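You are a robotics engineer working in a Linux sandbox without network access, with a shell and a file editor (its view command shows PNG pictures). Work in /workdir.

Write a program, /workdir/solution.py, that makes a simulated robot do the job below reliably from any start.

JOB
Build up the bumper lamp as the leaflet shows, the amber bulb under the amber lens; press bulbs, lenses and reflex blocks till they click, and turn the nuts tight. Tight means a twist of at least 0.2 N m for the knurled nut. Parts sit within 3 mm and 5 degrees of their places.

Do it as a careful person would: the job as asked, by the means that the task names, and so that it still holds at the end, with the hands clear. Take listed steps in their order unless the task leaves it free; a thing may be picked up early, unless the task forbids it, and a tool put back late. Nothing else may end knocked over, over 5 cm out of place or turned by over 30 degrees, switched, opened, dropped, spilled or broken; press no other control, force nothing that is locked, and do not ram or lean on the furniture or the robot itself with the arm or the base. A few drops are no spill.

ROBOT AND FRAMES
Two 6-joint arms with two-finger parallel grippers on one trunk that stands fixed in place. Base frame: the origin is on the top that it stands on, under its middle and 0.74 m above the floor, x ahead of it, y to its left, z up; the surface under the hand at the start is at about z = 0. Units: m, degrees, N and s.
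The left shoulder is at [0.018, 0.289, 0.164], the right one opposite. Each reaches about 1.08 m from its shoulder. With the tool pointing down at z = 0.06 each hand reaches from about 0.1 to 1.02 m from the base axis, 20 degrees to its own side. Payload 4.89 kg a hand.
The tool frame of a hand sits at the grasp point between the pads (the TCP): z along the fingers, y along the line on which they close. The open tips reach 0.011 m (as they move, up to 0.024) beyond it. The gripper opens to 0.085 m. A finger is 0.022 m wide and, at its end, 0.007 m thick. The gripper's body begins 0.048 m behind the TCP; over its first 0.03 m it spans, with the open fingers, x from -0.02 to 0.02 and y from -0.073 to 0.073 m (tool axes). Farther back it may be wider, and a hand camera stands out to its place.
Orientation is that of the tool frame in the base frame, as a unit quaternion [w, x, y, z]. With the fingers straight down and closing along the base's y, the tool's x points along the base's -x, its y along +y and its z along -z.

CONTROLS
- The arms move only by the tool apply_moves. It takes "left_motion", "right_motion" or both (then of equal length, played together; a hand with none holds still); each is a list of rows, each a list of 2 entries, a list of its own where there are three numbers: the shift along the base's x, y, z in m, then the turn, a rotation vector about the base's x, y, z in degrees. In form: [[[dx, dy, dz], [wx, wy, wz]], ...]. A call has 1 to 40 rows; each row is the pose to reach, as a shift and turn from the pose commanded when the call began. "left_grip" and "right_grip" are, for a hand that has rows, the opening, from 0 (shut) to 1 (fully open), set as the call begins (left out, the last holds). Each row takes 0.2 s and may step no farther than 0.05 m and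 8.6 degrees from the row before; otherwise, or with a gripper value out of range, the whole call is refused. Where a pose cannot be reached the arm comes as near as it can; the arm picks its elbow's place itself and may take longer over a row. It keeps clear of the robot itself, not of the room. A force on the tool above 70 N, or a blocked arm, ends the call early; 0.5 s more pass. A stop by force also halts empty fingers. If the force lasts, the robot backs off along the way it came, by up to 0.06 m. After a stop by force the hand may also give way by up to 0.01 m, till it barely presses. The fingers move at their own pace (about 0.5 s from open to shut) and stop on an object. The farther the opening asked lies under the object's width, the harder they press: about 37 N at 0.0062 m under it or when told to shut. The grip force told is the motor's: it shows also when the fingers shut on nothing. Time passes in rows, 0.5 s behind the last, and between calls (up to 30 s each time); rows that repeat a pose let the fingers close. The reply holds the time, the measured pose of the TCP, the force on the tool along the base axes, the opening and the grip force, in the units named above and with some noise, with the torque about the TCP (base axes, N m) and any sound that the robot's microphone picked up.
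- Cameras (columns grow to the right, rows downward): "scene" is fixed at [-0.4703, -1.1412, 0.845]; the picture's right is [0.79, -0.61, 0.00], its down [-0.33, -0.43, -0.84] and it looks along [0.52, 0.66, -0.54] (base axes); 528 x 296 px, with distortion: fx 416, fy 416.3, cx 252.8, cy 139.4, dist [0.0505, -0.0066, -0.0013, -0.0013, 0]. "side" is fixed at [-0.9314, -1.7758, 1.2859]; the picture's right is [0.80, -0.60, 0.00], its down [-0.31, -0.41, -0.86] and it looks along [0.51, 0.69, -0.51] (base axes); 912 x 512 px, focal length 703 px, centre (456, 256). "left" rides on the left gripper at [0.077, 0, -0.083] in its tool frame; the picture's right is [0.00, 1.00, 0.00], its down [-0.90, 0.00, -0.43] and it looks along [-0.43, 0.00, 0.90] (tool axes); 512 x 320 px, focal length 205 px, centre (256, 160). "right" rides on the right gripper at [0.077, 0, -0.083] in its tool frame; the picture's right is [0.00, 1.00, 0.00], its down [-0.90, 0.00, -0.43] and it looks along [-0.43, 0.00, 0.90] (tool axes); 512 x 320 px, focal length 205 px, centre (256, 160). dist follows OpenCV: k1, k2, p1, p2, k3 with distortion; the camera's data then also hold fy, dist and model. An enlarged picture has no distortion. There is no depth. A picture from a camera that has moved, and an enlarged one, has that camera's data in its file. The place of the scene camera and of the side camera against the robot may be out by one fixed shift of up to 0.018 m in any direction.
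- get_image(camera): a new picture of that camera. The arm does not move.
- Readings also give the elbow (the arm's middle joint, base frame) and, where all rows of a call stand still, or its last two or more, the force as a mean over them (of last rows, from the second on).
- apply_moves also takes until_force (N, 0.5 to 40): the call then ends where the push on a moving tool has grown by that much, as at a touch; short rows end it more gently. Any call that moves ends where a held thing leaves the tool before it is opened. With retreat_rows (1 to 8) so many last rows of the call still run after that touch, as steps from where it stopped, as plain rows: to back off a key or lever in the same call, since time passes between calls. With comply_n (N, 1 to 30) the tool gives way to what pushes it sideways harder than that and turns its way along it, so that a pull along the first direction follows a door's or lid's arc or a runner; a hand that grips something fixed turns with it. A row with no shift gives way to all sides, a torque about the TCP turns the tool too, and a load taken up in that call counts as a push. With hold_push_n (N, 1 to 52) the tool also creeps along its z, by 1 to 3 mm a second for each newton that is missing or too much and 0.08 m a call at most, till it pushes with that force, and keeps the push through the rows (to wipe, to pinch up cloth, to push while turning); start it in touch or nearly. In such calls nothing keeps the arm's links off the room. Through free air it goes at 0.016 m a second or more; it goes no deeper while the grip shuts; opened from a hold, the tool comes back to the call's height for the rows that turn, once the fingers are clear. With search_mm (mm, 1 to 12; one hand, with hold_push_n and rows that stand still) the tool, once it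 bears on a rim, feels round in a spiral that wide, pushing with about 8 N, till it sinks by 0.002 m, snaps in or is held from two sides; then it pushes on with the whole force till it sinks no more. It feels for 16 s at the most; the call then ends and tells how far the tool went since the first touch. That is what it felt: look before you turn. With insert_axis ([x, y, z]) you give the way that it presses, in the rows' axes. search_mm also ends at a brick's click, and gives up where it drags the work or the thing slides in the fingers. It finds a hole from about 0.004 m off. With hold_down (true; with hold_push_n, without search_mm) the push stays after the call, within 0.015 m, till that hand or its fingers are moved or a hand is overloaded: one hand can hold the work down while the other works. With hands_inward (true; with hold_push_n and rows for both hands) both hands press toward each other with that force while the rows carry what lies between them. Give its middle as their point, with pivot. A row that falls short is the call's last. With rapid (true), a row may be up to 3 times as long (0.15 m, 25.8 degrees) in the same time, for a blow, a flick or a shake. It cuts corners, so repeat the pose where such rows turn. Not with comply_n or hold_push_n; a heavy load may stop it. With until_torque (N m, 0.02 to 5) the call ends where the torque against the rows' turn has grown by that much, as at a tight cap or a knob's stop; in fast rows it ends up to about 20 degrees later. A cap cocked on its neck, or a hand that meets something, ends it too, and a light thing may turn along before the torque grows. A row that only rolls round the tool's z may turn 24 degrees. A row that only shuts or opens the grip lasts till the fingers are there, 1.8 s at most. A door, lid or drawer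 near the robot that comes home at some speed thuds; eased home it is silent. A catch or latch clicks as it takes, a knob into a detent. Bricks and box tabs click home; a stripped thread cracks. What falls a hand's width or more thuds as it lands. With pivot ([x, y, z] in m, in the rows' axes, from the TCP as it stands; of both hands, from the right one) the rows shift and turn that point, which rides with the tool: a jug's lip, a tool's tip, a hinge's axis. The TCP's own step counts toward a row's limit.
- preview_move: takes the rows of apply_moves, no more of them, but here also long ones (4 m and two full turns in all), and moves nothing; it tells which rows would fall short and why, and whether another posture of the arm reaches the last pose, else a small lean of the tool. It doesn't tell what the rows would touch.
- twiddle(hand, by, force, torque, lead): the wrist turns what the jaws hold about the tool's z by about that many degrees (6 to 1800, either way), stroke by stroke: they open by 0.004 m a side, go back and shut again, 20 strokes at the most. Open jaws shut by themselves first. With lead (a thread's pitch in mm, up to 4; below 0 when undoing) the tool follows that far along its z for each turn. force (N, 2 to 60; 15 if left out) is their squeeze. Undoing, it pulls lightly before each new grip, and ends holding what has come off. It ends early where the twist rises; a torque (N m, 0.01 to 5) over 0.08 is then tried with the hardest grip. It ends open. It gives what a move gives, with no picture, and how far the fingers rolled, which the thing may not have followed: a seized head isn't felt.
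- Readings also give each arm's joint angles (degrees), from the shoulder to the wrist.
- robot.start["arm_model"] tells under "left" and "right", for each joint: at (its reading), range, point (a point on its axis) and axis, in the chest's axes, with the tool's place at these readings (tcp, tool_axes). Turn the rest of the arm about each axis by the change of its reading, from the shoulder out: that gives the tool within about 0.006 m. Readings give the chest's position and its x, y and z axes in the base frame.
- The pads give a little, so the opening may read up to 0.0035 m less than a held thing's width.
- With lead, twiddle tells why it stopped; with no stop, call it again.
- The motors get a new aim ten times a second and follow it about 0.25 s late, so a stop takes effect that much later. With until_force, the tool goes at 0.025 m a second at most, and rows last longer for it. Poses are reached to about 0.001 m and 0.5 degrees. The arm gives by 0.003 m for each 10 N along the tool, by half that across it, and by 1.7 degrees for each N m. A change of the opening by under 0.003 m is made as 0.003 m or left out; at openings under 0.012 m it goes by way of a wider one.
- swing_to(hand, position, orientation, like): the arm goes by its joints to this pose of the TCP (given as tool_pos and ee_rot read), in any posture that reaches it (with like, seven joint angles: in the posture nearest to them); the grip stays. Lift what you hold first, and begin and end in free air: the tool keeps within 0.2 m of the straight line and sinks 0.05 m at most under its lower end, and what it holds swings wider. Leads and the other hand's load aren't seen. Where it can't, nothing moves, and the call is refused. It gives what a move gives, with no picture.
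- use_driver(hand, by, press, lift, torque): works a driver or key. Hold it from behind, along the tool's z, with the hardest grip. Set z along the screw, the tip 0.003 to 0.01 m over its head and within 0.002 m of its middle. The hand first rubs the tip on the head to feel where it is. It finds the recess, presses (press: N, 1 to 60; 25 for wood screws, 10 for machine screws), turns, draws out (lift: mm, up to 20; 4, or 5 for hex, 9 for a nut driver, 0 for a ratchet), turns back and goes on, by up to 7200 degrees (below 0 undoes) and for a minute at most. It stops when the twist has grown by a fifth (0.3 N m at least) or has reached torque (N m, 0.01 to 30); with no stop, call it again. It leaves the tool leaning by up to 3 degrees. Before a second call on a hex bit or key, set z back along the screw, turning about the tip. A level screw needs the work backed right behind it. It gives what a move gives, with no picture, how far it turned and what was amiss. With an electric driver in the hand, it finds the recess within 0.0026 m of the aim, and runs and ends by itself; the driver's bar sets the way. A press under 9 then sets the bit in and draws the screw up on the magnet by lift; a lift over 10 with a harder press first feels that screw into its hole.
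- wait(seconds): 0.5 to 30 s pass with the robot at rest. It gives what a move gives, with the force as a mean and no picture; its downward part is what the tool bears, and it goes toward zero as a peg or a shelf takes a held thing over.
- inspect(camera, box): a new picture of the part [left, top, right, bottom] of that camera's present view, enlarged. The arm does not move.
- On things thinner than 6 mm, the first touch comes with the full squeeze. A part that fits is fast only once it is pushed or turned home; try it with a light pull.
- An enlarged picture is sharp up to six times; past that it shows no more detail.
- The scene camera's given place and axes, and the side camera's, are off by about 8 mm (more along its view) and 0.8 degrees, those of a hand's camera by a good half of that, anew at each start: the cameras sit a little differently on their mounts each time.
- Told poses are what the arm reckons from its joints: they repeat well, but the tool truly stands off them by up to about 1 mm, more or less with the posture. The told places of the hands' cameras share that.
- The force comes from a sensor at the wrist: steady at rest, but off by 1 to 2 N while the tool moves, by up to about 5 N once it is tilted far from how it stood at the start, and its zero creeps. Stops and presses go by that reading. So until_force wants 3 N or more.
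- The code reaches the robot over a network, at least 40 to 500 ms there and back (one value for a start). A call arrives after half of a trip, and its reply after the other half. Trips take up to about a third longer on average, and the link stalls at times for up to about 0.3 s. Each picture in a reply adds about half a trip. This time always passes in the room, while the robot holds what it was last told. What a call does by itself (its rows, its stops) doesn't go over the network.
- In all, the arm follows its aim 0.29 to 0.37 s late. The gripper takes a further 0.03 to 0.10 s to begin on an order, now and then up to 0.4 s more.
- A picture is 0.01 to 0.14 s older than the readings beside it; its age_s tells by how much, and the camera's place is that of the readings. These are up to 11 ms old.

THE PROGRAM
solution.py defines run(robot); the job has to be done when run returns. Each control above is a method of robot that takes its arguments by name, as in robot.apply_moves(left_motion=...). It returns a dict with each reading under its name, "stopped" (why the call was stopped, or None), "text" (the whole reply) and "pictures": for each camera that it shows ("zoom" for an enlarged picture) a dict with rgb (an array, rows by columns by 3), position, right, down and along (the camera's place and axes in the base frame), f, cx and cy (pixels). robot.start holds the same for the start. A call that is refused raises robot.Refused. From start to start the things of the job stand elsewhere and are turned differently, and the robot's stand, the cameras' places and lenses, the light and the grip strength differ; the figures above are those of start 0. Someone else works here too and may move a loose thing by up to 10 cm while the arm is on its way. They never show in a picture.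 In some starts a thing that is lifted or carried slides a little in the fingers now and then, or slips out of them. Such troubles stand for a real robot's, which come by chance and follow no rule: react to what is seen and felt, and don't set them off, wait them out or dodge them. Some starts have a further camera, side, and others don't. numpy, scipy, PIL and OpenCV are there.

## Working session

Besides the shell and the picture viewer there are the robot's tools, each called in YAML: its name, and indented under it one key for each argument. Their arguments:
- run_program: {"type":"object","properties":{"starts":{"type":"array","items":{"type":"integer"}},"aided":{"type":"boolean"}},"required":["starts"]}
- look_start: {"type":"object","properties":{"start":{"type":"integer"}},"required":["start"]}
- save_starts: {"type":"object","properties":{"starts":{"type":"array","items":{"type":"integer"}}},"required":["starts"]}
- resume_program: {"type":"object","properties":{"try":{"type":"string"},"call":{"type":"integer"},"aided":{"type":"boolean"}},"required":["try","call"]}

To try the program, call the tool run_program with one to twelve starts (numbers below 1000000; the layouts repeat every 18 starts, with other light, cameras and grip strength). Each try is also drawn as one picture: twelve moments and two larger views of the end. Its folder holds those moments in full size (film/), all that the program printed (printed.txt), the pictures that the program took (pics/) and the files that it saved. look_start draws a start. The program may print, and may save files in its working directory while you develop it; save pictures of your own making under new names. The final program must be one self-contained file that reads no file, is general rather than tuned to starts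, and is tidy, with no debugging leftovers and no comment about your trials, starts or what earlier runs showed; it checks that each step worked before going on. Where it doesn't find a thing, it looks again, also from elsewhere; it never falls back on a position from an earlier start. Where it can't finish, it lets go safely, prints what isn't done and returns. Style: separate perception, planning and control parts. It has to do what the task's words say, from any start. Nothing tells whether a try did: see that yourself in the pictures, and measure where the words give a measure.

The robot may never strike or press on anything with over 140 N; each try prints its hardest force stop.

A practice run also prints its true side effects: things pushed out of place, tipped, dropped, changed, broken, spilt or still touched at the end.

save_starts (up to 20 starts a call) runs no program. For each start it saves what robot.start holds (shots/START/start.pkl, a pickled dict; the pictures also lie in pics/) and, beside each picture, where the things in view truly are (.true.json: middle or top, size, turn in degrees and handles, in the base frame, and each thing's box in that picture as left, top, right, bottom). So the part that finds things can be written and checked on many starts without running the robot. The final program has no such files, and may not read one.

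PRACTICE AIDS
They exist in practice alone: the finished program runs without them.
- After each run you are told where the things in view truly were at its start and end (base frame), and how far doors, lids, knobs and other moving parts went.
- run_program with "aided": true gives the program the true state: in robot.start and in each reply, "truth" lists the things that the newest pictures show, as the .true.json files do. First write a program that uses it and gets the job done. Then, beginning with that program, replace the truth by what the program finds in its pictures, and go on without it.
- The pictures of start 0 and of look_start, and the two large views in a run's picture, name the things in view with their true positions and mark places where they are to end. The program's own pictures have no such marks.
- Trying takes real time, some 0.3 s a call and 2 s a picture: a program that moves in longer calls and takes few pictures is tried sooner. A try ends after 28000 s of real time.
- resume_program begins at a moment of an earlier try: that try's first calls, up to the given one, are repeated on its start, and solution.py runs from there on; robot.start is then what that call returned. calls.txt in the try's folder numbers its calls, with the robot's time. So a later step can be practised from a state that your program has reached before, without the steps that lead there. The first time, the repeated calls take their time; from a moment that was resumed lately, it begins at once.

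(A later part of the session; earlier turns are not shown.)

run_program:
  starts: [606,607,608,609,610,611,612,613]
  aided: true

```text
start 606: the program ran to its end; ended at 2380 s after 956 calls; force stops 1, the hardest at 99 N; side effects: none; picture: runs/038_start606/film.png
truly, at the start (base frame, m): chrome reflector middle [0.401, 0.346, 0.01], turned 134.0 degrees; chrome reflector middle [0.393, 0.495, 0.01], turned 121.0 degrees; chrome reflector middle [0.23, 0.512, 0.01], turned 92.0 degrees; lamp bezel middle [0.34, -0.012, 0.015], turned 93.0 degrees; amber bulb middle [0.399, 0.221, 0.01], turned -13.0 degrees; clear bulb middle [0.185, 0.351, 0.01], turned -157.0 degrees; clear bulb middle [0.339, 0.233, 0.01], turned -178.0 degrees; amber lamp lens middle [0.425, -0.126, 0.022], turned -94.0 degrees; red lamp lens middle [0.113, 0.089, 0.022], turned 85.0 degrees; white lamp lens middle [0.129, -0.157, 0.022], turned 29.0 degrees; red reflex block middle [0.442, 0.076, 0.013], turned -25.0 degrees; red reflex block middle [0.077, -0.254, 0.013], turned -85.0 degrees; knurled nut middle [0.432, -0.281, 0.008], turned 173.0 degrees; knurled nut middle [0.36, -0.299, 0.008], turned 160.0 degrees; leaflet middle [0.587, 0.025, 0.133], turned -89.0 degrees; bulb stand middle [0.315, 0.37, 0.008], turned -90.0 degrees
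truly, at the end (base frame, m): chrome reflector middle [0.25, -0.014, 0.034], turned 90.0 degrees; chrome reflector middle [0.25, 0.05, 0.034], turned -90.0 degrees; chrome reflector middle [0.25, 0.115, 0.034], turned -90.0 degrees; lamp bezel middle [0.25, 0.051, 0.036], turned -90.0 degrees; amber bulb middle [0.25, 0.114, 0.049], turned 90.0 degrees; clear bulb middle [0.25, 0.05, 0.049], turned -91.0 degrees; clear bulb middle [0.25, -0.014, 0.049], turned 90.0 degrees; amber lamp lens middle [0.25, 0.114, 0.051], turned -90.0 degrees; red lamp lens middle [0.25, 0.05, 0.051], turned -90.0 degrees; white lamp lens middle [0.25, -0.014, 0.051], turned 90.0 degrees; red reflex block middle [0.25, 0.159, 0.037], turned -90.0 degrees; red reflex block middle [0.25, -0.059, 0.037], turned 90.0 degrees; knurled nut middle [0.25, -0.106, 0.07], turned 126.0 degrees; knurled nut middle [0.25, -0.1, 0.055], turned -118.0 degrees
While fitting the reflector: the reflector is not where it was.
While fitting the nut: the right arm fell short by 0.006 m.
While fitting the nut: the right arm fell short by 0.006 m.
While fitting the nut: the right arm fell short by 0.008 m.
While fitting the nut: the right arm fell short by 0.008 m.
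While fitting the nut: the right arm fell short by 0.008 m.
While fitting the nut: the right arm fell short by 0.008 m.
While fitting the nut: the nut would not go into its seat.
While fitting the nut: the nut would not go into its seat.
While fitting the nut: the nut would not go into its seat.
While fitting the nut: the right arm fell short by 0.006 m.
Stopped: the nut could not be fitted. Not fitted: nut, nut.

start 607: the program ran to its end; ended at 1768 s after 715 calls; force stops 0; side effects: none; picture: runs/038_start607/film.png
truly, at the start (base frame, m): chrome reflector middle [0.404, 0.259, 0.01], turned 7.0 degrees; chrome reflector middle [0.116, 0.3, 0.01], turned 79.0 degrees; chrome reflector middle [0.128, -0.049, 0.01], turned 8.0 degrees; lamp bezel middle [0.394, -0.044, 0.015], turned -86.0 degrees; amber bulb middle [0.38, 0.378, 0.01], turned -4.0 degrees; clear bulb middle [0.164, 0.181, 0.01], turned -20.0 degrees; clear bulb middle [0.118, 0.029, 0.01], turned -41.0 degrees; amber lamp lens middle [0.352, -0.486, 0.022], turned 96.0 degrees; red lamp lens middle [0.21, -0.504, 0.022], turned -41.0 degrees; white lamp lens middle [0.283, -0.36, 0.022], turned 127.0 degrees; red reflex block middle [0.093, -0.132, 0.013], turned -51.0 degrees; red reflex block middle [0.34, -0.27, 0.013], turned -115.0 degrees; knurled nut middle [0.33, -0.636, 0.008], turned 50.0 degrees; knurled nut middle [0.462, -0.516, 0.008], turned -26.0 degrees; leaflet middle [0.59, -0.071, 0.133], turned -89.0 degrees; bezel rest middle [0.37, -0.1, 0.006], turned -90.0 degrees
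truly, at the end (base frame, m): chrome reflector middle [0.25, -0.099, 0.034], turned -90.0 degrees; chrome reflector middle [0.25, -0.036, 0.034], turned -90.0 degrees; chrome reflector middle [0.25, -0.164, 0.034], turned 91.0 degrees; lamp bezel middle [0.399, -0.043, 0.015], turned -89.0 degrees; amber bulb middle [0.25, -0.036, 0.049], turned 89.0 degrees; clear bulb middle [0.25, -0.164, 0.049], turned -90.0 degrees; clear bulb middle [0.25, -0.1, 0.049], turned -90.0 degrees; amber lamp lens middle [0.25, -0.036, 0.051], turned 90.0 degrees; red lamp lens middle [0.25, -0.1, 0.051], turned 90.0 degrees; white lamp lens middle [0.25, -0.164, 0.051], turned 90.0 degrees; red reflex block middle [0.175, 0.158, 0.011], turned -54.0 degrees; red reflex block middle [0.25, -0.209, 0.037], turned 90.0 degrees; knurled nut middle [0.33, -0.636, 0.008], turned 50.0 degrees; knurled nut middle [0.462, -0.516, 0.008], turned -26.0 degrees
While fitting the reflex block: the reflex block was not gripped as planned.
While fitting the reflex block: the reflex block was not gripped as planned.
While fitting the reflex block: the reflex block was not gripped as planned.
While fitting the reflex block: the reflex block was not gripped as planned.
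While fitting the reflex block: the reflex block was not gripped as planned.
While fitting the reflex block: the reflex block was not gripped as planned.
While fitting the reflex block: the reflex block was not gripped as planned.
While fitting the reflex block: the reflex block was not gripped as planned.
While fitting the reflex block: the reflex block was not gripped as planned.
While fitting the reflex block: the reflex block was not gripped as planned.
Stopped: the reflex block could not be fitted. Not fitted: reflex block, bezel, nut, nut.

start 608: the program ran to its end; ended at 2789 s after 827 calls; force stops 0; side effects: none; picture: runs/038_start608/film.png
truly, at the start (base frame, m): chrome reflector middle [0.22, 0.29, 0.01], turned -57.0 degrees; chrome reflector middle [0.251, 0.411, 0.01], turned 56.0 degrees; chrome reflector middle [0.387, 0.335, 0.01], turned 151.0 degrees; lamp bezel middle [0.323, -0.108, 0.017], turned 94.0 degrees; amber bulb middle [0.346, 0.248, 0.01], turned 114.0 degrees; clear bulb middle [0.113, 0.147, 0.01], turned 168.0 degrees; clear bulb middle [0.399, 0.129, 0.01], turned -114.0 degrees; amber lamp lens middle [0.162, -0.534, 0.022], turned 150.0 degrees; red lamp lens middle [0.31, -0.332, 0.022], turned -60.0 degrees; white lamp lens middle [0.293, -0.497, 0.022], turned -92.0 degrees; red reflex block middle [0.226, -0.344, 0.013], turned -63.0 degrees; red reflex block middle [0.033, -0.299, 0.013], turned -111.0 degrees; knurled nut middle [0.291, -0.407, 0.008], turned -52.0 degrees; knurled nut middle [0.43, -0.47, 0.008], turned -45.0 degrees; parts box middle [0.645, -0.57, 0.05], turned -86.0 degrees; leaflet middle [0.548, -0.076, 0.133], turned -88.0 degrees
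truly, at the end (base frame, m): chrome reflector middle [0.25, -0.115, 0.034], turned 90.0 degrees; chrome reflector middle [0.251, 0.014, 0.034], turned -90.0 degrees; chrome reflector middle [0.25, -0.051, 0.034], turned -90.0 degrees; lamp bezel middle [0.249, -0.049, 0.036], turned -90.0 degrees; amber bulb middle [0.25, 0.014, 0.049], turned 90.0 degrees; clear bulb middle [0.25, -0.114, 0.049], turned -90.0 degrees; clear bulb middle [0.25, -0.05, 0.049], turned 89.0 degrees; amber lamp lens middle [0.25, 0.014, 0.051], turned -90.0 degrees; red lamp lens middle [0.25, -0.05, 0.051], turned -90.0 degrees; white lamp lens middle [0.25, -0.114, 0.051], turned 90.0 degrees; red reflex block middle [0.25, -0.159, 0.037], turned -90.0 degrees; red reflex block middle [0.25, 0.059, 0.037], turned 90.0 degrees; knurled nut middle [0.25, 0.1, 0.049], turned -108.0 degrees; knurled nut middle [0.25, -0.2, 0.05], turned -106.0 degrees
While fitting the clear bulb: the clear bulb could not be reached: the fingers met something.
While fitting the white lens: the white lens is not where it was.
While fitting the nut: the nut lies where no grasp was found for it.
The lamp is built up.

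start 609: the program ran to its end; ended at 2930 s after 1000 calls; force stops 0; side effects: none; picture: runs/038_start609/film.png
truly, at the start (base frame, m): chrome reflector middle [0.103, -0.061, 0.01], turned -131.0 degrees; chrome reflector middle [0.152, -0.229, 0.01], turned -114.0 degrees; chrome reflector middle [0.175, 0.085, 0.01], turned -147.0 degrees; lamp bezel middle [0.349, -0.209, 0.018], turned -90.0 degrees; amber bulb middle [0.38, 0.002, 0.01], turned 127.0 degrees; clear bulb middle [0.223, 0.23, 0.01], turned 68.0 degrees; clear bulb middle [0.372, 0.232, 0.01], turned 28.0 degrees; amber lamp lens middle [0.465, -0.632, 0.022], turned 94.0 degrees; red lamp lens middle [0.199, -0.532, 0.022], turned -134.0 degrees; white lamp lens middle [0.254, -0.762, 0.022], turned -134.0 degrees; red reflex block middle [0.387, -0.542, 0.013], turned -102.0 degrees; red reflex block middle [0.101, -0.704, 0.013], turned -70.0 degrees; knurled nut middle [0.298, -0.662, 0.008], turned -114.0 degrees; knurled nut middle [0.093, -0.639, 0.008], turned 108.0 degrees; leaflet middle [0.569, -0.209, 0.133], turned -79.0 degrees; bulb stand middle [0.315, 0.07, 0.008], turned -90.0 degrees
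truly, at the end (base frame, m): chrome reflector middle [0.25, -0.186, 0.034], turned -90.0 degrees; chrome reflector middle [0.251, -0.25, 0.034], turned -90.0 degrees; lamp bezel middle [0.25, -0.251, 0.036], turned -90.0 degrees; clear bulb middle [0.25, -0.314, 0.049], turned -92.0 degrees; clear bulb middle [0.25, -0.25, 0.049], turned -89.0 degrees; amber lamp lens middle [0.25, -0.186, 0.051], turned 90.0 degrees; red lamp lens middle [0.25, -0.25, 0.051], turned -90.0 degrees; white lamp lens middle [0.25, -0.314, 0.051], turned 90.0 degrees; red reflex block middle [0.25, -0.141, 0.037], turned -90.0 degrees; red reflex block middle [0.25, -0.359, 0.037], turned 89.0 degrees; knurled nut middle [0.25, -0.1, 0.049], turned 130.0 degrees; knurled nut middle [0.25, -0.4, 0.049], turned -143.0 degrees
While fitting the white lens: the white lens is not where it was.
While fitting the reflex block: the reflex block was not gripped as planned.
While fitting the reflex block: the reflex block was not gripped as planned.
While fitting the nut: the nut was not gripped as planned.
While fitting the nut: the nut was not gripped as planned.
The lamp is built up.

start 610: the program ran to its end; ended at 2214 s after 807 calls; force stops 0; side effects: none; picture: runs/038_start610/film.png
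truly, at the start (base frame, m): chrome reflector middle [0.258, 0.351, 0.01], turned 95.0 degrees; chrome reflector middle [0.409, 0.391, 0.01], turned -137.0 degrees; chrome reflector middle [0.069, 0.253, 0.01], turned -90.0 degrees; lamp bezel middle [0.357, 0.015, 0.018], turned 75.0 degrees; amber bulb middle [0.138, 0.204, 0.01], turned -27.0 degrees; clear bulb middle [0.146, 0.058, 0.01], turned 107.0 degrees; clear bulb middle [0.326, 0.296, 0.012], turned -34.0 degrees; amber lamp lens middle [0.353, -0.453, 0.022], turned 2.0 degrees; red lamp lens middle [0.374, -0.286, 0.022], turned 172.0 degrees; white lamp lens middle [0.01, -0.168, 0.022], turned -30.0 degrees; red reflex block middle [0.097, -0.202, 0.013], turned 69.0 degrees; red reflex block middle [0.174, -0.221, 0.013], turned -60.0 degrees; knurled nut middle [0.14, -0.02, 0.008], turned 32.0 degrees; knurled nut middle [0.322, -0.2, 0.008], turned 33.0 degrees; leaflet middle [0.591, 0.011, 0.133], turned -82.0 degrees; bezel rest middle [0.35, 0.029, 0.006], turned -91.0 degrees
truly, at the end (base frame, m): chrome reflector middle [0.249, 0.114, 0.034], turned 90.0 degrees; chrome reflector middle [0.25, -0.014, 0.034], turned 90.0 degrees; lamp bezel middle [0.356, 0.015, 0.018], turned 75.0 degrees; amber bulb middle [0.25, 0.114, 0.049], turned 90.0 degrees; clear bulb middle [0.25, 0.05, 0.049], turned 91.0 degrees; amber lamp lens middle [0.25, 0.114, 0.051], turned 90.0 degrees; red lamp lens middle [0.25, 0.05, 0.051], turned -90.0 degrees; white lamp lens middle [0.25, -0.014, 0.051], turned 90.0 degrees; red reflex block middle [0.256, 0.041, 0.091], turned 88.0 degrees; red reflex block middle [0.25, -0.059, 0.037], turned 90.0 degrees; knurled nut middle [0.084, -0.024, 0.008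], turned 19.0 degrees; knurled nut middle [0.322, -0.2, 0.008], turned 33.0 degrees
Stopped: the reflex block could not be found. Not fitted: reflex block, bezel, nut, nut.

start 611: the program ran to its end; ended at 2638 s after 907 calls; force stops 2, the hardest at 79 N; side effects: none; picture: runs/038_start611/film.png
truly, at the start (base frame, m): chrome reflector middle [0.215, 0.163, 0.01], turned -131.0 degrees; chrome reflector middle [0.386, 0.374, 0.01], turned 20.0 degrees; chrome reflector middle [0.056, 0.293, 0.01], turned 101.0 degrees; lamp bezel middle [0.399, -0.112, 0.018], turned -85.0 degrees; amber bulb middle [0.494, 0.125, 0.01], turned 117.0 degrees; clear bulb middle [0.31, 0.056, 0.01], turned 142.0 degrees; clear bulb middle [0.114, 0.186, 0.01], turned 0.0 degrees; amber lamp lens middle [0.398, -0.552, 0.022], turned 159.0 degrees; red lamp lens middle [0.263, -0.339, 0.022], turned 14.0 degrees; white lamp lens middle [0.056, -0.167, 0.022], turned 27.0 degrees; red reflex block middle [0.423, -0.358, 0.013], turned 45.0 degrees; red reflex block middle [0.227, -0.594, 0.013], turned 4.0 degrees; knurled nut middle [0.374, -0.416, 0.008], turned -16.0 degrees; knurled nut middle [0.268, -0.426, 0.008], turned 84.0 degrees; leaflet middle [0.611, -0.179, 0.133], turned -93.0 degrees; bezel rest middle [0.399, -0.112, 0.006], turned -85.0 degrees
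truly, at the end (base frame, m): chrome reflector middle [0.251, -0.036, 0.034], turned -90.0 degrees; chrome reflector middle [0.25, -0.164, 0.034], turned 90.0 degrees; chrome reflector middle [0.25, -0.1, 0.034], turned -90.0 degrees; lamp bezel middle [0.251, -0.101, 0.036], turned -90.0 degrees; amber bulb middle [0.25, -0.036, 0.049], turned -89.0 degrees; clear bulb middle [0.25, -0.164, 0.049], turned -89.0 degrees; clear bulb middle [0.25, -0.1, 0.049], turned 91.0 degrees; amber lamp lens middle [0.25, -0.036, 0.051], turned 90.0 degrees; red lamp lens middle [0.25, -0.1, 0.051], turned -90.0 degrees; white lamp lens middle [0.25, -0.164, 0.051], turned -90.0 degrees; red reflex block middle [0.25, -0.209, 0.037], turned 90.0 degrees; red reflex block middle [0.25, 0.009, 0.037], turned -90.0 degrees; knurled nut middle [0.25, 0.05, 0.05], turned -117.0 degrees; knurled nut middle [0.25, -0.25, 0.05], turned -58.0 degrees
While fitting the reflex block: the right arm was stopped in row 1 (right hand): the force on the tool passed its limit at 70 N (the readings are from after the stop); the commanded pose is now the measured one.
While fitting the bezel: the right hand lost what it held.
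While fitting the nut: the right hand lost what it held.
The lamp is built up.

start 612: the program ran to its end; ended at 2932 s after 977 calls; force stops 0; side effects: none; picture: runs/038_start612/film.png
truly, at the start (base frame, m): chrome reflector middle [0.157, 0.263, 0.01], turned -166.0 degrees; chrome reflector middle [0.08, 0.103, 0.01], turned -142.0 degrees; chrome reflector middle [0.413, 0.12, 0.01], turned 53.0 degrees; lamp bezel middle [0.401, -0.132, 0.015], turned 93.0 degrees; amber bulb middle [0.123, 0.023, 0.01], turned -84.0 degrees; clear bulb middle [0.092, -0.191, 0.01], turned 85.0 degrees; clear bulb middle [0.397, 0.294, 0.01], turned -18.0 degrees; amber lamp lens middle [0.261, -0.672, 0.022], turned 151.0 degrees; red lamp lens middle [0.451, -0.424, 0.022], turned 88.0 degrees; white lamp lens middle [0.089, -0.272, 0.022], turned -62.0 degrees; red reflex block middle [0.493, -0.612, 0.013], turned 158.0 degrees; red reflex block middle [0.062, -0.575, 0.013], turned -34.0 degrees; knurled nut middle [0.29, -0.399, 0.008], turned 87.0 degrees; knurled nut middle [0.262, -0.556, 0.008], turned 104.0 degrees; leaflet middle [0.607, -0.153, 0.133], turned -87.0 degrees; parts box middle [0.645, -0.67, 0.05], turned -86.0 degrees
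truly, at the end (base frame, m): chrome reflector middle [0.25, -0.151, 0.034], turned -90.0 degrees; chrome reflector middle [0.25, -0.086, 0.034], turned -90.0 degrees; lamp bezel middle [0.426, -0.131, 0.029], turned 95.0 degrees; amber bulb middle [0.25, -0.086, 0.049], turned -88.0 degrees; amber lamp lens middle [0.25, -0.086, 0.051], turned 90.0 degrees; red lamp lens middle [0.25, -0.15, 0.051], turned 90.0 degrees; white lamp lens middle [0.25, -0.214, 0.051], turned 90.0 degrees; red reflex block middle [0.25, -0.041, 0.037], turned 89.0 degrees; red reflex block middle [0.25, -0.259, 0.037], turned -90.0 degrees; knurled nut middle [0.29, -0.399, 0.008], turned 87.0 degrees; knurled nut middle [0.262, -0.556, 0.008], turned 104.0 degrees
While fitting the reflector: the reflector was not gripped as planned.
While fitting the bezel: the bezel lies where no grasp was found for it.
While fitting the bezel: the bezel lies where no grasp was found for it.
While fitting the bezel: the bezel lies where no grasp was found for it.
While fitting the bezel: the bezel lies where no grasp was found for it.
While fitting the bezel: the bezel lies where no grasp was found for it.
While fitting the bezel: the bezel lies where no grasp was found for it.
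While fitting the bezel: the bezel lies where no grasp was found for it.
While fitting the bezel: the bezel lies where no grasp was found for it.
While fitting the bezel: the bezel lies where no grasp was found for it.
While fitting the bezel: the bezel lies where no grasp was found for it.
Stopped: the bezel could not be fitted. Not fitted: bezel, nut, nut.

start 613: the program ran to its end; ended at 3265 s after 970 calls; force stops 0; side effects: none; picture: runs/038_start613/film.png
truly, at the start (base frame, m): chrome reflector middle [0.133, 0.24, 0.01], turned 3.0 degrees; chrome reflector middle [0.437, 0.401, 0.01], turned 136.0 degrees; chrome reflector middle [0.179, 0.464, 0.01], turned 152.0 degrees; lamp bezel middle [0.415, -0.031, 0.012], turned 81.0 degrees; amber bulb middle [0.376, 0.315, 0.01], turned 174.0 degrees; clear bulb middle [0.251, 0.583, 0.01], turned -114.0 degrees; clear bulb middle [0.376, 0.493, 0.01], turned 22.0 degrees; amber lamp lens middle [0.281, -0.327, 0.022], turned 22.0 degrees; red lamp lens middle [0.088, 0.119, 0.022], turned -172.0 degrees; white lamp lens middle [0.396, -0.271, 0.022], turned 116.0 degrees; red reflex block middle [0.296, -0.107, 0.013], turned 64.0 degrees; red reflex block middle [0.183, -0.121, 0.013], turned 49.0 degrees; knurled nut middle [0.192, -0.059, 0.008], turned -108.0 degrees; knurled nut middle [0.092, -0.215, 0.008], turned 31.0 degrees; leaflet middle [0.592, 0.077, 0.133], turned -88.0 degrees; bezel rest middle [0.37, 0.15, 0.006], turned -90.0 degrees
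truly, at the end (base frame, m): chrome reflector middle [0.25, 0.085, 0.034], turned -90.0 degrees; chrome reflector middle [0.25, 0.15, 0.034], turned 90.0 degrees; chrome reflector middle [0.249, 0.214, 0.034], turned -90.0 degrees; lamp bezel middle [0.249, 0.149, 0.036], turned -90.0 degrees; amber bulb middle [0.25, 0.214, 0.049], turned 89.0 degrees; clear bulb middle [0.25, 0.15, 0.049], turned -92.0 degrees; clear bulb middle [0.25, 0.086, 0.049], turned -90.0 degrees; amber lamp lens middle [0.25, 0.214, 0.051], turned -90.0 degrees; red lamp lens middle [0.25, 0.15, 0.051], turned 90.0 degrees; white lamp lens middle [0.25, 0.086, 0.051], turned -90.0 degrees; red reflex block middle [0.25, 0.041, 0.037], turned 90.0 degrees; red reflex block middle [0.25, 0.259, 0.037], turned 90.0 degrees; knurled nut middle [0.25, 0.3, 0.049], turned 42.0 degrees; knurled nut middle [0.25, 0.0, 0.049], turned 142.0 degrees
While fitting the reflector: the left arm fell short by 0.008 m.
While fitting the clear bulb: the clear bulb could not be reached: the fingers met something.
While fitting the clear bulb: the clear bulb could not be reached: the fingers met something.
While fitting the clear bulb: the clear bulb could not be reached: the fingers met something.
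While fitting the clear bulb: the clear bulb could not be reached: the fingers met something.
While fitting the clear bulb: the clear bulb could not be reached: the fingers met something.
While fitting the clear bulb: the clear bulb could not be reached: the fingers met something.
While fitting the amber bulb: the amber bulb was not gripped as planned.
The lamp is built up.
```

```bash
cd /workdir; grep -c DROP runs/038*/log.txt | tr '\n' ' '; echo; sed -n '/===== nut/,$p' runs/038_start606/log.txt | head -60 | cut -c1-170; grep -n -B1 "passed its limit" runs/038_start606/replies.txt runs/038_start611/replies.txt | grep "#" | cut -c1-200
```

```text
runs/038_start606/log.txt:9 runs/038_start607/log.txt:8 runs/038_start608/log.txt:11 runs/038_start609/log.txt:13 runs/038_start610/log.txt:10 runs/038_start611/log.txt:12 runs/038_start612/log.txt:8 runs/038_start613/log.txt:9 
2098 #635 ===== nut -150
2105 #635 leg nut (right True 0.8442 0.006 [0.0 0.0 20.0 155.9 90.0 -0.0] [249.1 -98.8 56.0 0.1 0.3 30.1])
2114 #639 refit nut 0.9099 1 [1.1 -1.6 0.1 0.0 0.0 -0.2]
2115 #641 down False [-0.2 -0.3 -0.1 -0.1 0.1 -0.1]
2116 #642 shut 0.0257 0.0255
2117 #643 leg nut (right True 0.2218 0.006 [0.0 0.0 20.0 155.9 90.0 -0.0] [249.1 -98.8 56.0 0.1 0.3 30.1])
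2119 #644 DROP nut 6 6 [249.6 -100.1 91.4 0.1 0.5 29.8]
2119 #645 TROUBLE let go on purpose
2120 #647 TROUBLE the nut slipped out of the fingers
2135 #656 changes ([0.408 -0.032 0.012] [0.384 0.068 0.012] [0.376 0.12 0.01302] [0.34 0.008 0.012] [0.336 0.068 0.012] [0.34 -0.028 0.012] [0.344 -0.06 0.012] [0.244 -0.
2137 #658 spot [0.408 -0.032 0.012] None
2137 #658 cross 1 None
2140 #660 spot [0.408 -0.032 0.012] None
2140 #660 cross 2 None
2144 #663 spot [0.408 -0.032 0.012] None
2145 #663 cross 3 None
2179 #663 fallen None
2185 #664 spot [0.384 0.068 0.012] None
2185 #664 cross 1 None
2187 #666 spot [0.384 0.068 0.012] None
2187 #666 cross 2 None
2190 #668 spot [0.384 0.068 0.012] None
2190 #668 cross 3 None
2213 #668 fallen None
2219 #670 spot [0.376 0.12 0.01302] None
2219 #670 cross 1 None
2221 #672 spot [0.376 0.12 0.01302] None
2221 #672 cross 2 None
2225 #675 spot [0.376 0.12 0.01302] None
2226 #675 cross 3 None
2245 #675 fallen None
2252 #677 spot [0.2494 -0.1003 0.06676] None
2252 #677 cross 1 None
2254 #679 spot [0.2494 -0.1003 0.06676] None
2254 #679 cross 2 None
2259 #682 spot [0.2494 -0.1003 0.06676] None
2259 #682 cross 3 None
2288 #682 fallen None
2315 #697 changes ([0.404 -0.028 0.012] [0.384 0.064 0.012] [0.376 0.124 0.01302] [0.336 0.068 0.012] [0.344 -0.064 0.012] [0.34 -0.032 0.012] [0.244 -0.1 0.05345] [0.392
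2344 #720 spot [0.392 -0.012 0.012] None
2345 #721 spot [0.424 -0.04 0.012] None
2348 #723 spot [0.572 0.248 0.012] None
2379 #743 spot [0.392 -0.02 0.012] None
2382 #745 spot [0.096 -0.336 0.012] None
2390 #748 spot [0.144 0.392 0.012] None
2394 #748 leg nut (right True 0.9289 0.006 [0.0 0.0 20.0 90.0 -155.9 -0.0] [249.1 -98.8 56.0 -0.4 0.1 -149.9])
2403 #752 refit nut 0.9096 1 [1.0 -2.0 0.2 0.0 0.0 -0.6]
2405 #754 down False [0.4 0.0 0.2 0.0 0.4 -0.2]
2406 #755 shut 0.0254 0.0255
2407 #756 leg nut (right True 0.2218 0.006 [0.0 0.0 20.0 90.0 -155.9 -0.0] [249.1 -98.8 56.0 -0.4 0.1 -149.9])
2414 #758 in hand 0.6083 0.5833 [-0.2 0.4 -0.5 0.0 -0.0 0.0]
2418 #761 pushed [0.5 0.0 14.4 0.1 -0.2 0.1] [-0.2 0 1.3]
2420 #762 pushed [0.4 -0.1 14.4 0.2 -0.1 0.1] [-0.1 -0.2 1.3]
2422 #764 in hand 0.4956 0.5833 [-1.1 -0.1 0.4 0.0 0.0 0.0]
2426 #767 pushed [0.2 -0.1 14.0 0.2 0.3 0.1] [-0.3 -0.4 1.6]
2428 #768 pushed [0.2 -0.1 14.0 0.2 0.3 0.1] [-0.3 -0.1 1.4]
2455 #769 searched [-1.4 -2.3 12.1 -0.2 -0.1 -1.7]
2459 #771 in hand 0.527 0.575 [0.5 -0.2 -2.0 -0.0 0.0 0.0]
2463 #774 pushed [-0.7 -0.1 13.7 0.1 0.1 -0.3] [0.2 0.3 0.9]
2465 #775 pushed [-0.6 -0.1 13.7 0.1 0.1 -0.3] [0.3 0.1 1.2]
runs/038_start606/replies.txt-1537-#879 apply_moves {'right_motion': 7, 'until_force': 4}
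runs/038_start611/replies.txt-1271-#725 apply_moves {'right_motion': 2}
runs/038_start611/replies.txt-1273-#726 apply_moves {'right_motion': 1}
```

```bash
cd /workdir && ls && wc -l src/*.py && diff -rq src src_035; ls runs | tail -30
```

```text
build.py
exp
lib.py
pics
runs
shots
solution.py
src
src_020
src_022
src_023
src_025
src_026
src_027
src_028
src_029
src_033
src_034
src_035
start0
tmp
   190 src/00_head.py
   259 src/10_shape.py
    57 src/15_hand.py
   137 src/20_picture.py
   155 src/25_edges.py
   386 src/30_find.py
    82 src/40_kin.py
   120 src/45_space.py
    67 src/50_world.py
   271 src/55_grasp.py
   155 src/60_control.py
    97 src/65_rig.py
   300 src/70_scout.py
   266 src/80_work.py
    77 src/90_job.py
  2619 total
Files src/10_shape.py and src_035/10_shape.py differ
Files src/30_find.py and src_035/30_find.py differ
Files src/55_grasp.py and src_035/55_grasp.py differ
Files src/70_scout.py and src_035/70_scout.py differ
Files src/80_work.py and src_035/80_work.py differ
Files src/90_job.py and src_035/90_job.py differ
034_start416
034_start417
035_start500
035_start501
035_start502
035_start503
035_start504
035_start505
035_start506
035_start507
035_start508
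035_start509
035_start510
035_start511
036_start505
036_start506
037_start600
037_start601
037_start602
037_start603
037_start604
037_start605
038_start606
038_start607
038_start608
038_start609
038_start610
038_start611
038_start612
038_start613
```

```bash
cd /workdir && cat src/90_job.py src/80_work.py
```

```text
# ======================================================================================
# The job
# ======================================================================================

def seats_in_order(bay_colours):
    """The leaflet's steps: reflectors, bulbs, lenses, reflex blocks, bezel, nuts."""
    bays = list(zip(BAYS, bay_colours))
    return ([Seat(REFLECTOR, x) for x in BAYS]
            + [Seat(AMBER_BULB if colour == "amber" else CLEAR_BULB, x) for x, colour in bays]
            + [Seat(LENSES[colour], x) for x, colour in bays]
            + [Seat(BLOCK, x) for x in END_BAYS] + [Seat(BEZEL, 0)] + [Seat(NUT, x) for x in STUDS])


class Job:
    def __init__(self, rig):
        self.rig, self.world, self.scout = rig, rig.world, Scout(rig)
        self.worker = Worker(rig, self.scout)

    def begin(self):
        for arm in self.rig.arms:
            arm.rise(max(0.0, 0.35 - arm.tool[2, 3]))
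        self.scout.explore()

    def fill(self, seat):
        """Fits a part into the seat, mending what goes wrong on the way."""
        trouble = None
        for arm in self.rig.arms:
            arm.barred.clear()
        for _ in range(12):
            if sum(len(arm.bumps) for arm in self.rig.arms) > 2:
                raise Trouble("the arms keep meeting things that were not seen")
            try:
                if self.worker.held:
                    self.worker.check_hold()
                if isinstance(trouble, Lost):
                    self.scout.find_again(trouble.thing)
                if not self.world.loose(seat.kind):
                    self.scout.search_bench(seat.kind)
                    self.scout.search_changes(seat.kind, seat.poses(self.world.housing.pose)[0][:3, 3])
                if not self.world.loose(seat.kind):
                    break
                return self.worker.fasten(self.worker.bring(seat, isinstance(trouble, Stuck)), seat)
            except Trouble as latest:
                print(f"While fitting the {seat.kind.name}: {latest}.")
                note("TROUBLE", latest)
                trouble = latest
        found = self.world.loose(seat.kind)
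        raise Trouble(f"the {seat.kind.name} could not be {'fitted' if found else 'found'}")

    def finish(self):
        """Empties the hands and takes them away from the work."""
        steps = [self.worker.put_away] if self.worker.held else []
        arms = sorted(self.rig.arms, key=lambda arm: arm is not self.rig.working)
        for step in steps + [functools.partial(self.rig.stand_aside, arm) for arm in arms]:
            try:
                step()
            except Trouble as trouble:
                print(f"While clearing the hands: {trouble}.")


def run(robot):
    job, seats = Job(Rig(robot, World())), None
    try:
        job.begin()
        seats = seats_in_order(job.world.bay_colours)
        while seats:
            job.fill(seats[0])
            seats.pop(0)
            job.worker.press_loosened()
        job.scout.look_over()
        print("The lamp is built up.")
    except Exception as trouble:  # whatever it is, the hands are still to be emptied and cleared
        left = "everything" if seats is None else ", ".join(seat.kind.name for seat in seats)
        print(f"Stopped: {trouble}. Not fitted: {left or 'nothing'}.")
    job.finish()


# ======================================================================================
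# Control: taking, carrying and fastening parts
# ======================================================================================

FIRM_SQUEEZE = 0.0065
NUT_TORQUE, THREAD_PITCH, THREAD_TURNS = 0.32, 1.0, 6


class Worker:
    """Takes parts, carries them and makes them fast."""

    def __init__(self, rig, scout):
        self.rig, self.world, self.scout, self.planner = rig, rig.world, scout, Planner(rig)
        self.held = None  # the arm, the thing and the grasp
        self.clicks_before = 0

    def bring(self, seat, by_bench=False):
        """Brings a part of the seat's kind into the seat, by way of the bench where it has to be taken anew."""
        for _ in range(40):
            thing, leg = self.choose(seat, by_bench)
            note("leg", thing.kind.name, leg and (leg.arm.hand, leg.final, leg.cost, leg.grasp.play, leg.grasp.tool, leg.place))
            try:
                if leg is None and self.held:
                    self.put_away()
                elif leg is None:
                    raise Lost(thing, "lies where no grasp was found for it")
                elif not self.held:
                    self.take(thing, leg)
                else:
                    self.deliver(leg, seat)
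                    if leg.final:
                        return thing
            except NoWay:
                note("no way")
                leg.arm.bar(withdrawn((leg.place if self.held else thing.pose) @ leg.grasp.tool, 0.003))
                continue
            if by_bench and not self.held and thing.kind is BEZEL:
                raise Lost(thing, "has to be measured from end to end")
            by_bench = by_bench and bool(self.held)
        raise Trouble(f"the {seat.kind.name} did not get to its seat")

    def choose(self, seat, by_bench):
        """The part that is easiest to bring, and the carry to begin with."""
        if self.held:
            arm, thing, grasp = self.held
            return thing, self.planner.best_leg(thing, seat, (arm, grasp), by_bench or thing.in_doubt)
        options = []
        for thing in sorted(self.world.loose(seat.kind), key=lambda t: np.linalg.norm(t.at - self.world.housing.at)):
            if thing.in_doubt:
                self.scout.find_top(thing)
            leg = self.planner.best_leg(thing, seat, by_bench=thing.in_doubt)
            if (leg and leg.final) or box_distance(thing.at, self.world.over_housing()) < 0:
                return thing, leg
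            options.append((thing, leg))
        return min(options, key=lambda option: option[1].cost if option[1] else np.inf)

    def take(self, thing, leg):
        """Looks at the part from just above it and grips it, unless it lies otherwise than planned for."""
        arm, planned = leg.arm, thing.pose @ leg.grasp.tool
        from_side = self.scout.side_pictures(thing, arm) if leg.final and thing.kind in BULBS else []
        self.rig.travel(arm, withdrawn(planned, HOVER), grip=leg.grasp.opening, onward=[planned])
        if arm.sees:
            self.scout.refit(thing, self.rig.picture(arm, thing.corners(0.01)), from_side)
        grasps = tight_grasps(thing) if leg.grasp.play == TIGHT_PLAY else grasps_for(thing)
        grasp = min(grasps, key=lambda g: np.dot(gap_between(thing.pose @ g.tool, planned), [1, 0.001]))
        target = thing.pose @ grasp.tool
        far, angle = gap_between(target, planned)
        if far > 0.7 * grasp.play or angle > 6:
            return
        arm.go(arm.aim_for(withdrawn(target, 0.035)))
        touched = arm.feel(target, 6, 0.005)
        note("down", touched, step_between(target, arm.tool))
        if touched and arm.tool[2, 3] > target[2, 3] + 0.003:
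            arm.bar(arm.tool)
            arm.go(withdrawn(arm.aim, HOVER))
            raise Lost(thing, "could not be reached: the fingers met something")
        arm.set_grip(max(0.0, grasp.width - FIRM_SQUEEZE))
        note("shut", arm.opening, grasp.width)
        if not arm.grips(grasp.width):
            arm.set_grip(grasp.opening)
            arm.go(withdrawn(arm.aim, HOVER))
            raise Lost(thing, "was not gripped as planned")
        self.held = arm, thing, dataclasses.replace(grasp, cost=0.0)
        arm.rise(HOVER)

    def check_hold(self):
        """Keeps track of the held part, and tells if it is no longer between the pads."""
        arm, thing, grasp = self.held
        thing.pose = arm.tool @ inverse(grasp.tool)
        if not arm.grips(grasp.width):
            self.held = None
            arm.set_grip(grasp.opening)
            arm.back_off(HOVER)
            raise Lost(thing, "slipped out of the fingers")

    def deliver(self, leg, seat):
        """Carries the held part to the leg's place and leaves it there."""
        arm, thing, grasp = self.held
        place, height = leg.place, HOVER
        if leg.final:
            place = self.rig.as_seen_by(arm, place)
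            height = seat.poses(arm.housing)[0][2, 3] + FITTINGS[thing.kind].hover * MM - place[2, 3]
        above = raised(place @ grasp.tool, height + SAG * leg.final)
        self.rig.travel(arm, above, load=load_balls(thing.kind, grasp), without=[thing])
        if leg.final:
            self.insert(place, height)
        else:
            self.look_in_hand()
            self.set_down(place)

    def look_in_hand(self):
        """Measures how the part sits between the pads. Tells whether it looks at all as it should."""
        self.check_hold()
        arm, thing, grasp = self.held
        if not arm.sees:
            return False
        picture = self.rig.picture(arm, thing.corners(0.01))
        fit = held_fit(thing.kind, thing.pose, picture)
        keep("held", [picture], kind=thing.kind.name, at=fit.pose, start=thing.pose, housing=arm.housing)
        note("in hand", fit.score, fit.seen, inverse(arm.tool) @ fit.pose @ grasp.tool)
        if fit.score > 0.5:
            thing.pose, grasp.tool = fit.pose, inverse(fit.pose) @ arm.tool
        return fit.score > 0.28

    def set_down(self, place):
        arm, _, grasp = self.held
        target = place @ grasp.tool
        arm.go(arm.aim_for(raised(target, 0.04)))
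        if not arm.feel(raised(target, 0.008), 4, 0.005):
            arm.feel(raised(target, -0.004), 4, 0.002)
        note("set down", step_between(target, arm.tool))
        self.check_hold()
        if arm.tool[2, 3] > target[2, 3] + 0.006:
            self.world.unclear.append(place[:3, 3])
            arm.rise(HOVER)
            raise Trouble("something lies where the part was to be set down")
        self.let_go(place, grasp.opening)

    def let_go(self, place, opening):
        arm, thing, _ = self.held
        self.held, thing.pose = None, place
        arm.set_grip(opening)
        arm.rise(HOVER)

    def put_away(self):
        """Leaves the held part on a free spot of the bench, or else on what is right under it."""
        arm, thing, grasp = self.held
        try:
            self.deliver(self.planner.leg_to_bench(arm, thing, grasp), None)
        except NoWay:
            self.check_hold()
            arm.feel(raised(arm.tool, -thing.at[2]), 4, 0.003)
            self.let_go(arm.tool @ inverse(grasp.tool), grasp.opening)

    def insert(self, place, hover):
        """Lowers the held part into its seat; where it catches, looks again and then feels for the way in."""
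        arm, thing, grasp = self.held
        self.clicks_before = self.rig.clicks()
        for attempt in range(4):
            if not self.look_in_hand():
                break
            if not self.planner.fits_there(arm, thing, place, grasp):
                raise NoWay(f"the hand has no room at the seat as it now holds the {thing.kind.name}")
            target = place @ grasp.tool
            is_in = self.lower(target, hover, feeling=attempt > 0)
            self.check_hold()
            if is_in:
                if thing.kind is not NUT:
                    self.let_go(thing.pose, min(grasp.opening, grasp.width + 0.008))
                return
            arm.back_off(target[2, 3] + hover - arm.tool[2, 3])
        thing.top_known = False
        raise Stuck(f"the {thing.kind.name} would not go into its seat")

    def lower(self, target, hover, feeling):
        """One try at bringing the tool straight down to its target with the held part. Tells whether it got there."""
        arm, fitting = self.held[0], FITTINGS[self.held[1].kind]
        entry = hover - (fitting.hover - fitting.entry) * MM

        def short():
            return (arm.tool[2, 3] - target[2, 3]) / MM

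        arm.go(arm.aim_for(raised(target, hover)))
        if hover - entry > 0.02 and arm.feel(raised(target, entry), fitting.push, 0.005):
            note("caught", step_between(target, arm.tool))
            return False
        arm.go(arm.aim_for(raised(target, entry)))
        for force in (fitting.push, 1.7 * fitting.push):
            arm.feel(raised(target, -0.002), force, 0.001)
            note("pushed", step_between(target, arm.tool), arm.force)
            if short() < 0.7 * fitting.slack:
                return True
        if feeling and short() > fitting.slack:
            arm.play([arm.aim] * 2, hold_push_n=fitting.push + 2, search_mm=3, insert_axis=[0, 0, -1])
            note("searched", step_between(target, arm.tool))
        return short() < fitting.slack

    def fasten(self, thing, seat):
        """Makes a part that was brought to its seat fast there, and makes sure of it."""
        thing.pose = min(seat.poses(self.world.housing.pose), key=lambda home: gap_between(home, thing.pose)[1])
        if thing.kind is NUT:
            self.screw_down()
        elif not FITTINGS[thing.kind].clicks:
            self.scout.check_seat(thing)
        elif not self.press(thing, self.clicks_before + 1):
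            raise Lost(thing, "did not click")
        thing.fitted = True

    def screw_down(self):
        """Turns the held nut down its stud till it is tight. If it binds before it is down, it is begun anew."""
        (arm, thing, _), self.held = self.held, None
        start, turns = arm.tool[:3, 3], 0.0
        for _ in range(20):
            reply = arm.twiddle(by=900, force=15, torque=NUT_TORQUE, lead=THREAD_PITCH)
            note("twiddle", reply["stopped"], reply["fingers rolled"], arm.tool)
            turns += abs(reply["fingers rolled"]) / 360
            if "torque asked for" in str(reply["stopped"]):
                if turns > THREAD_TURNS - 2:
                    return arm.rise(HOVER)
                arm.twiddle(by=-360 * turns - 90, force=30, lead=-THREAD_PITCH)
                turns = 0.0
            if turns > 2 * THREAD_TURNS:
                break
            arm.go(arm.aim_for(pose(arm.tool[:3, :3], start - min(turns, THREAD_TURNS) * THREAD_PITCH * MM * Z)))
        arm.rise(HOVER)
        raise Lost(thing, "did not run down its stud till tight")

    def press(self, thing, clicks):
        """Presses on a part's top with the shut fingertips, harder and harder, till there are that many clicks."""
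        arm, tool = self.reach_top(thing)
        self.scout.check_seat(thing)
        arm.go(arm.aim_for(raised(tool, 0.014)))
        arm.feel(raised(tool, -0.004), 4, 0.0015)
        note("touch", step_between(tool, arm.tool))
        if -0.003 < arm.tool[2, 3] - tool[2, 3] < 0.0045:
            for force in (25, 40):
                if self.rig.clicks() < clicks:
                    arm.feel(raised(tool, -0.02), force, 0.001)
                    note("press", force, step_between(tool, arm.tool), self.rig.clicks() - clicks)
            if self.rig.clicks() < clicks:
                arm.play([arm.aim] * 15, hold_push_n=52)
                note("press", 52, step_between(tool, arm.tool), self.rig.clicks() - clicks)
        arm.back_off(HOVER)
        return self.rig.clicks() >= clicks

    def reach_top(self, thing):
        """Takes shut fingers to above a part in its seat. Returns the arm and the pose at which they touch it."""
        for arm, tool in self.planner.top_touches(thing):
            tool = self.rig.as_seen_by(arm, tool)
            try:
                self.rig.travel(arm, raised(tool, 0.04), grip=0.0)
                return arm, tool
            except NoWay:
                continue
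        raise NoWay(f"the {thing.kind.name} cannot be reached from above")

    def press_loosened(self):
        """If a part has been heard to pop out, presses the fitted ones again until it is back in."""
        pressed = [thing for thing in self.world.things if thing.fitted and FITTINGS[thing.kind].clicks]
        for thing in sorted(pressed, key=lambda thing: np.linalg.norm(thing.at - self.rig.working.tool[:3, 3])):
            if self.rig.clicks() < len(pressed) and self.planner.top_touches(thing):
                self.press(thing, len(pressed))
        if self.rig.clicks() < len(pressed):
            raise Trouble("a part has popped out and could not be pressed in again")
```

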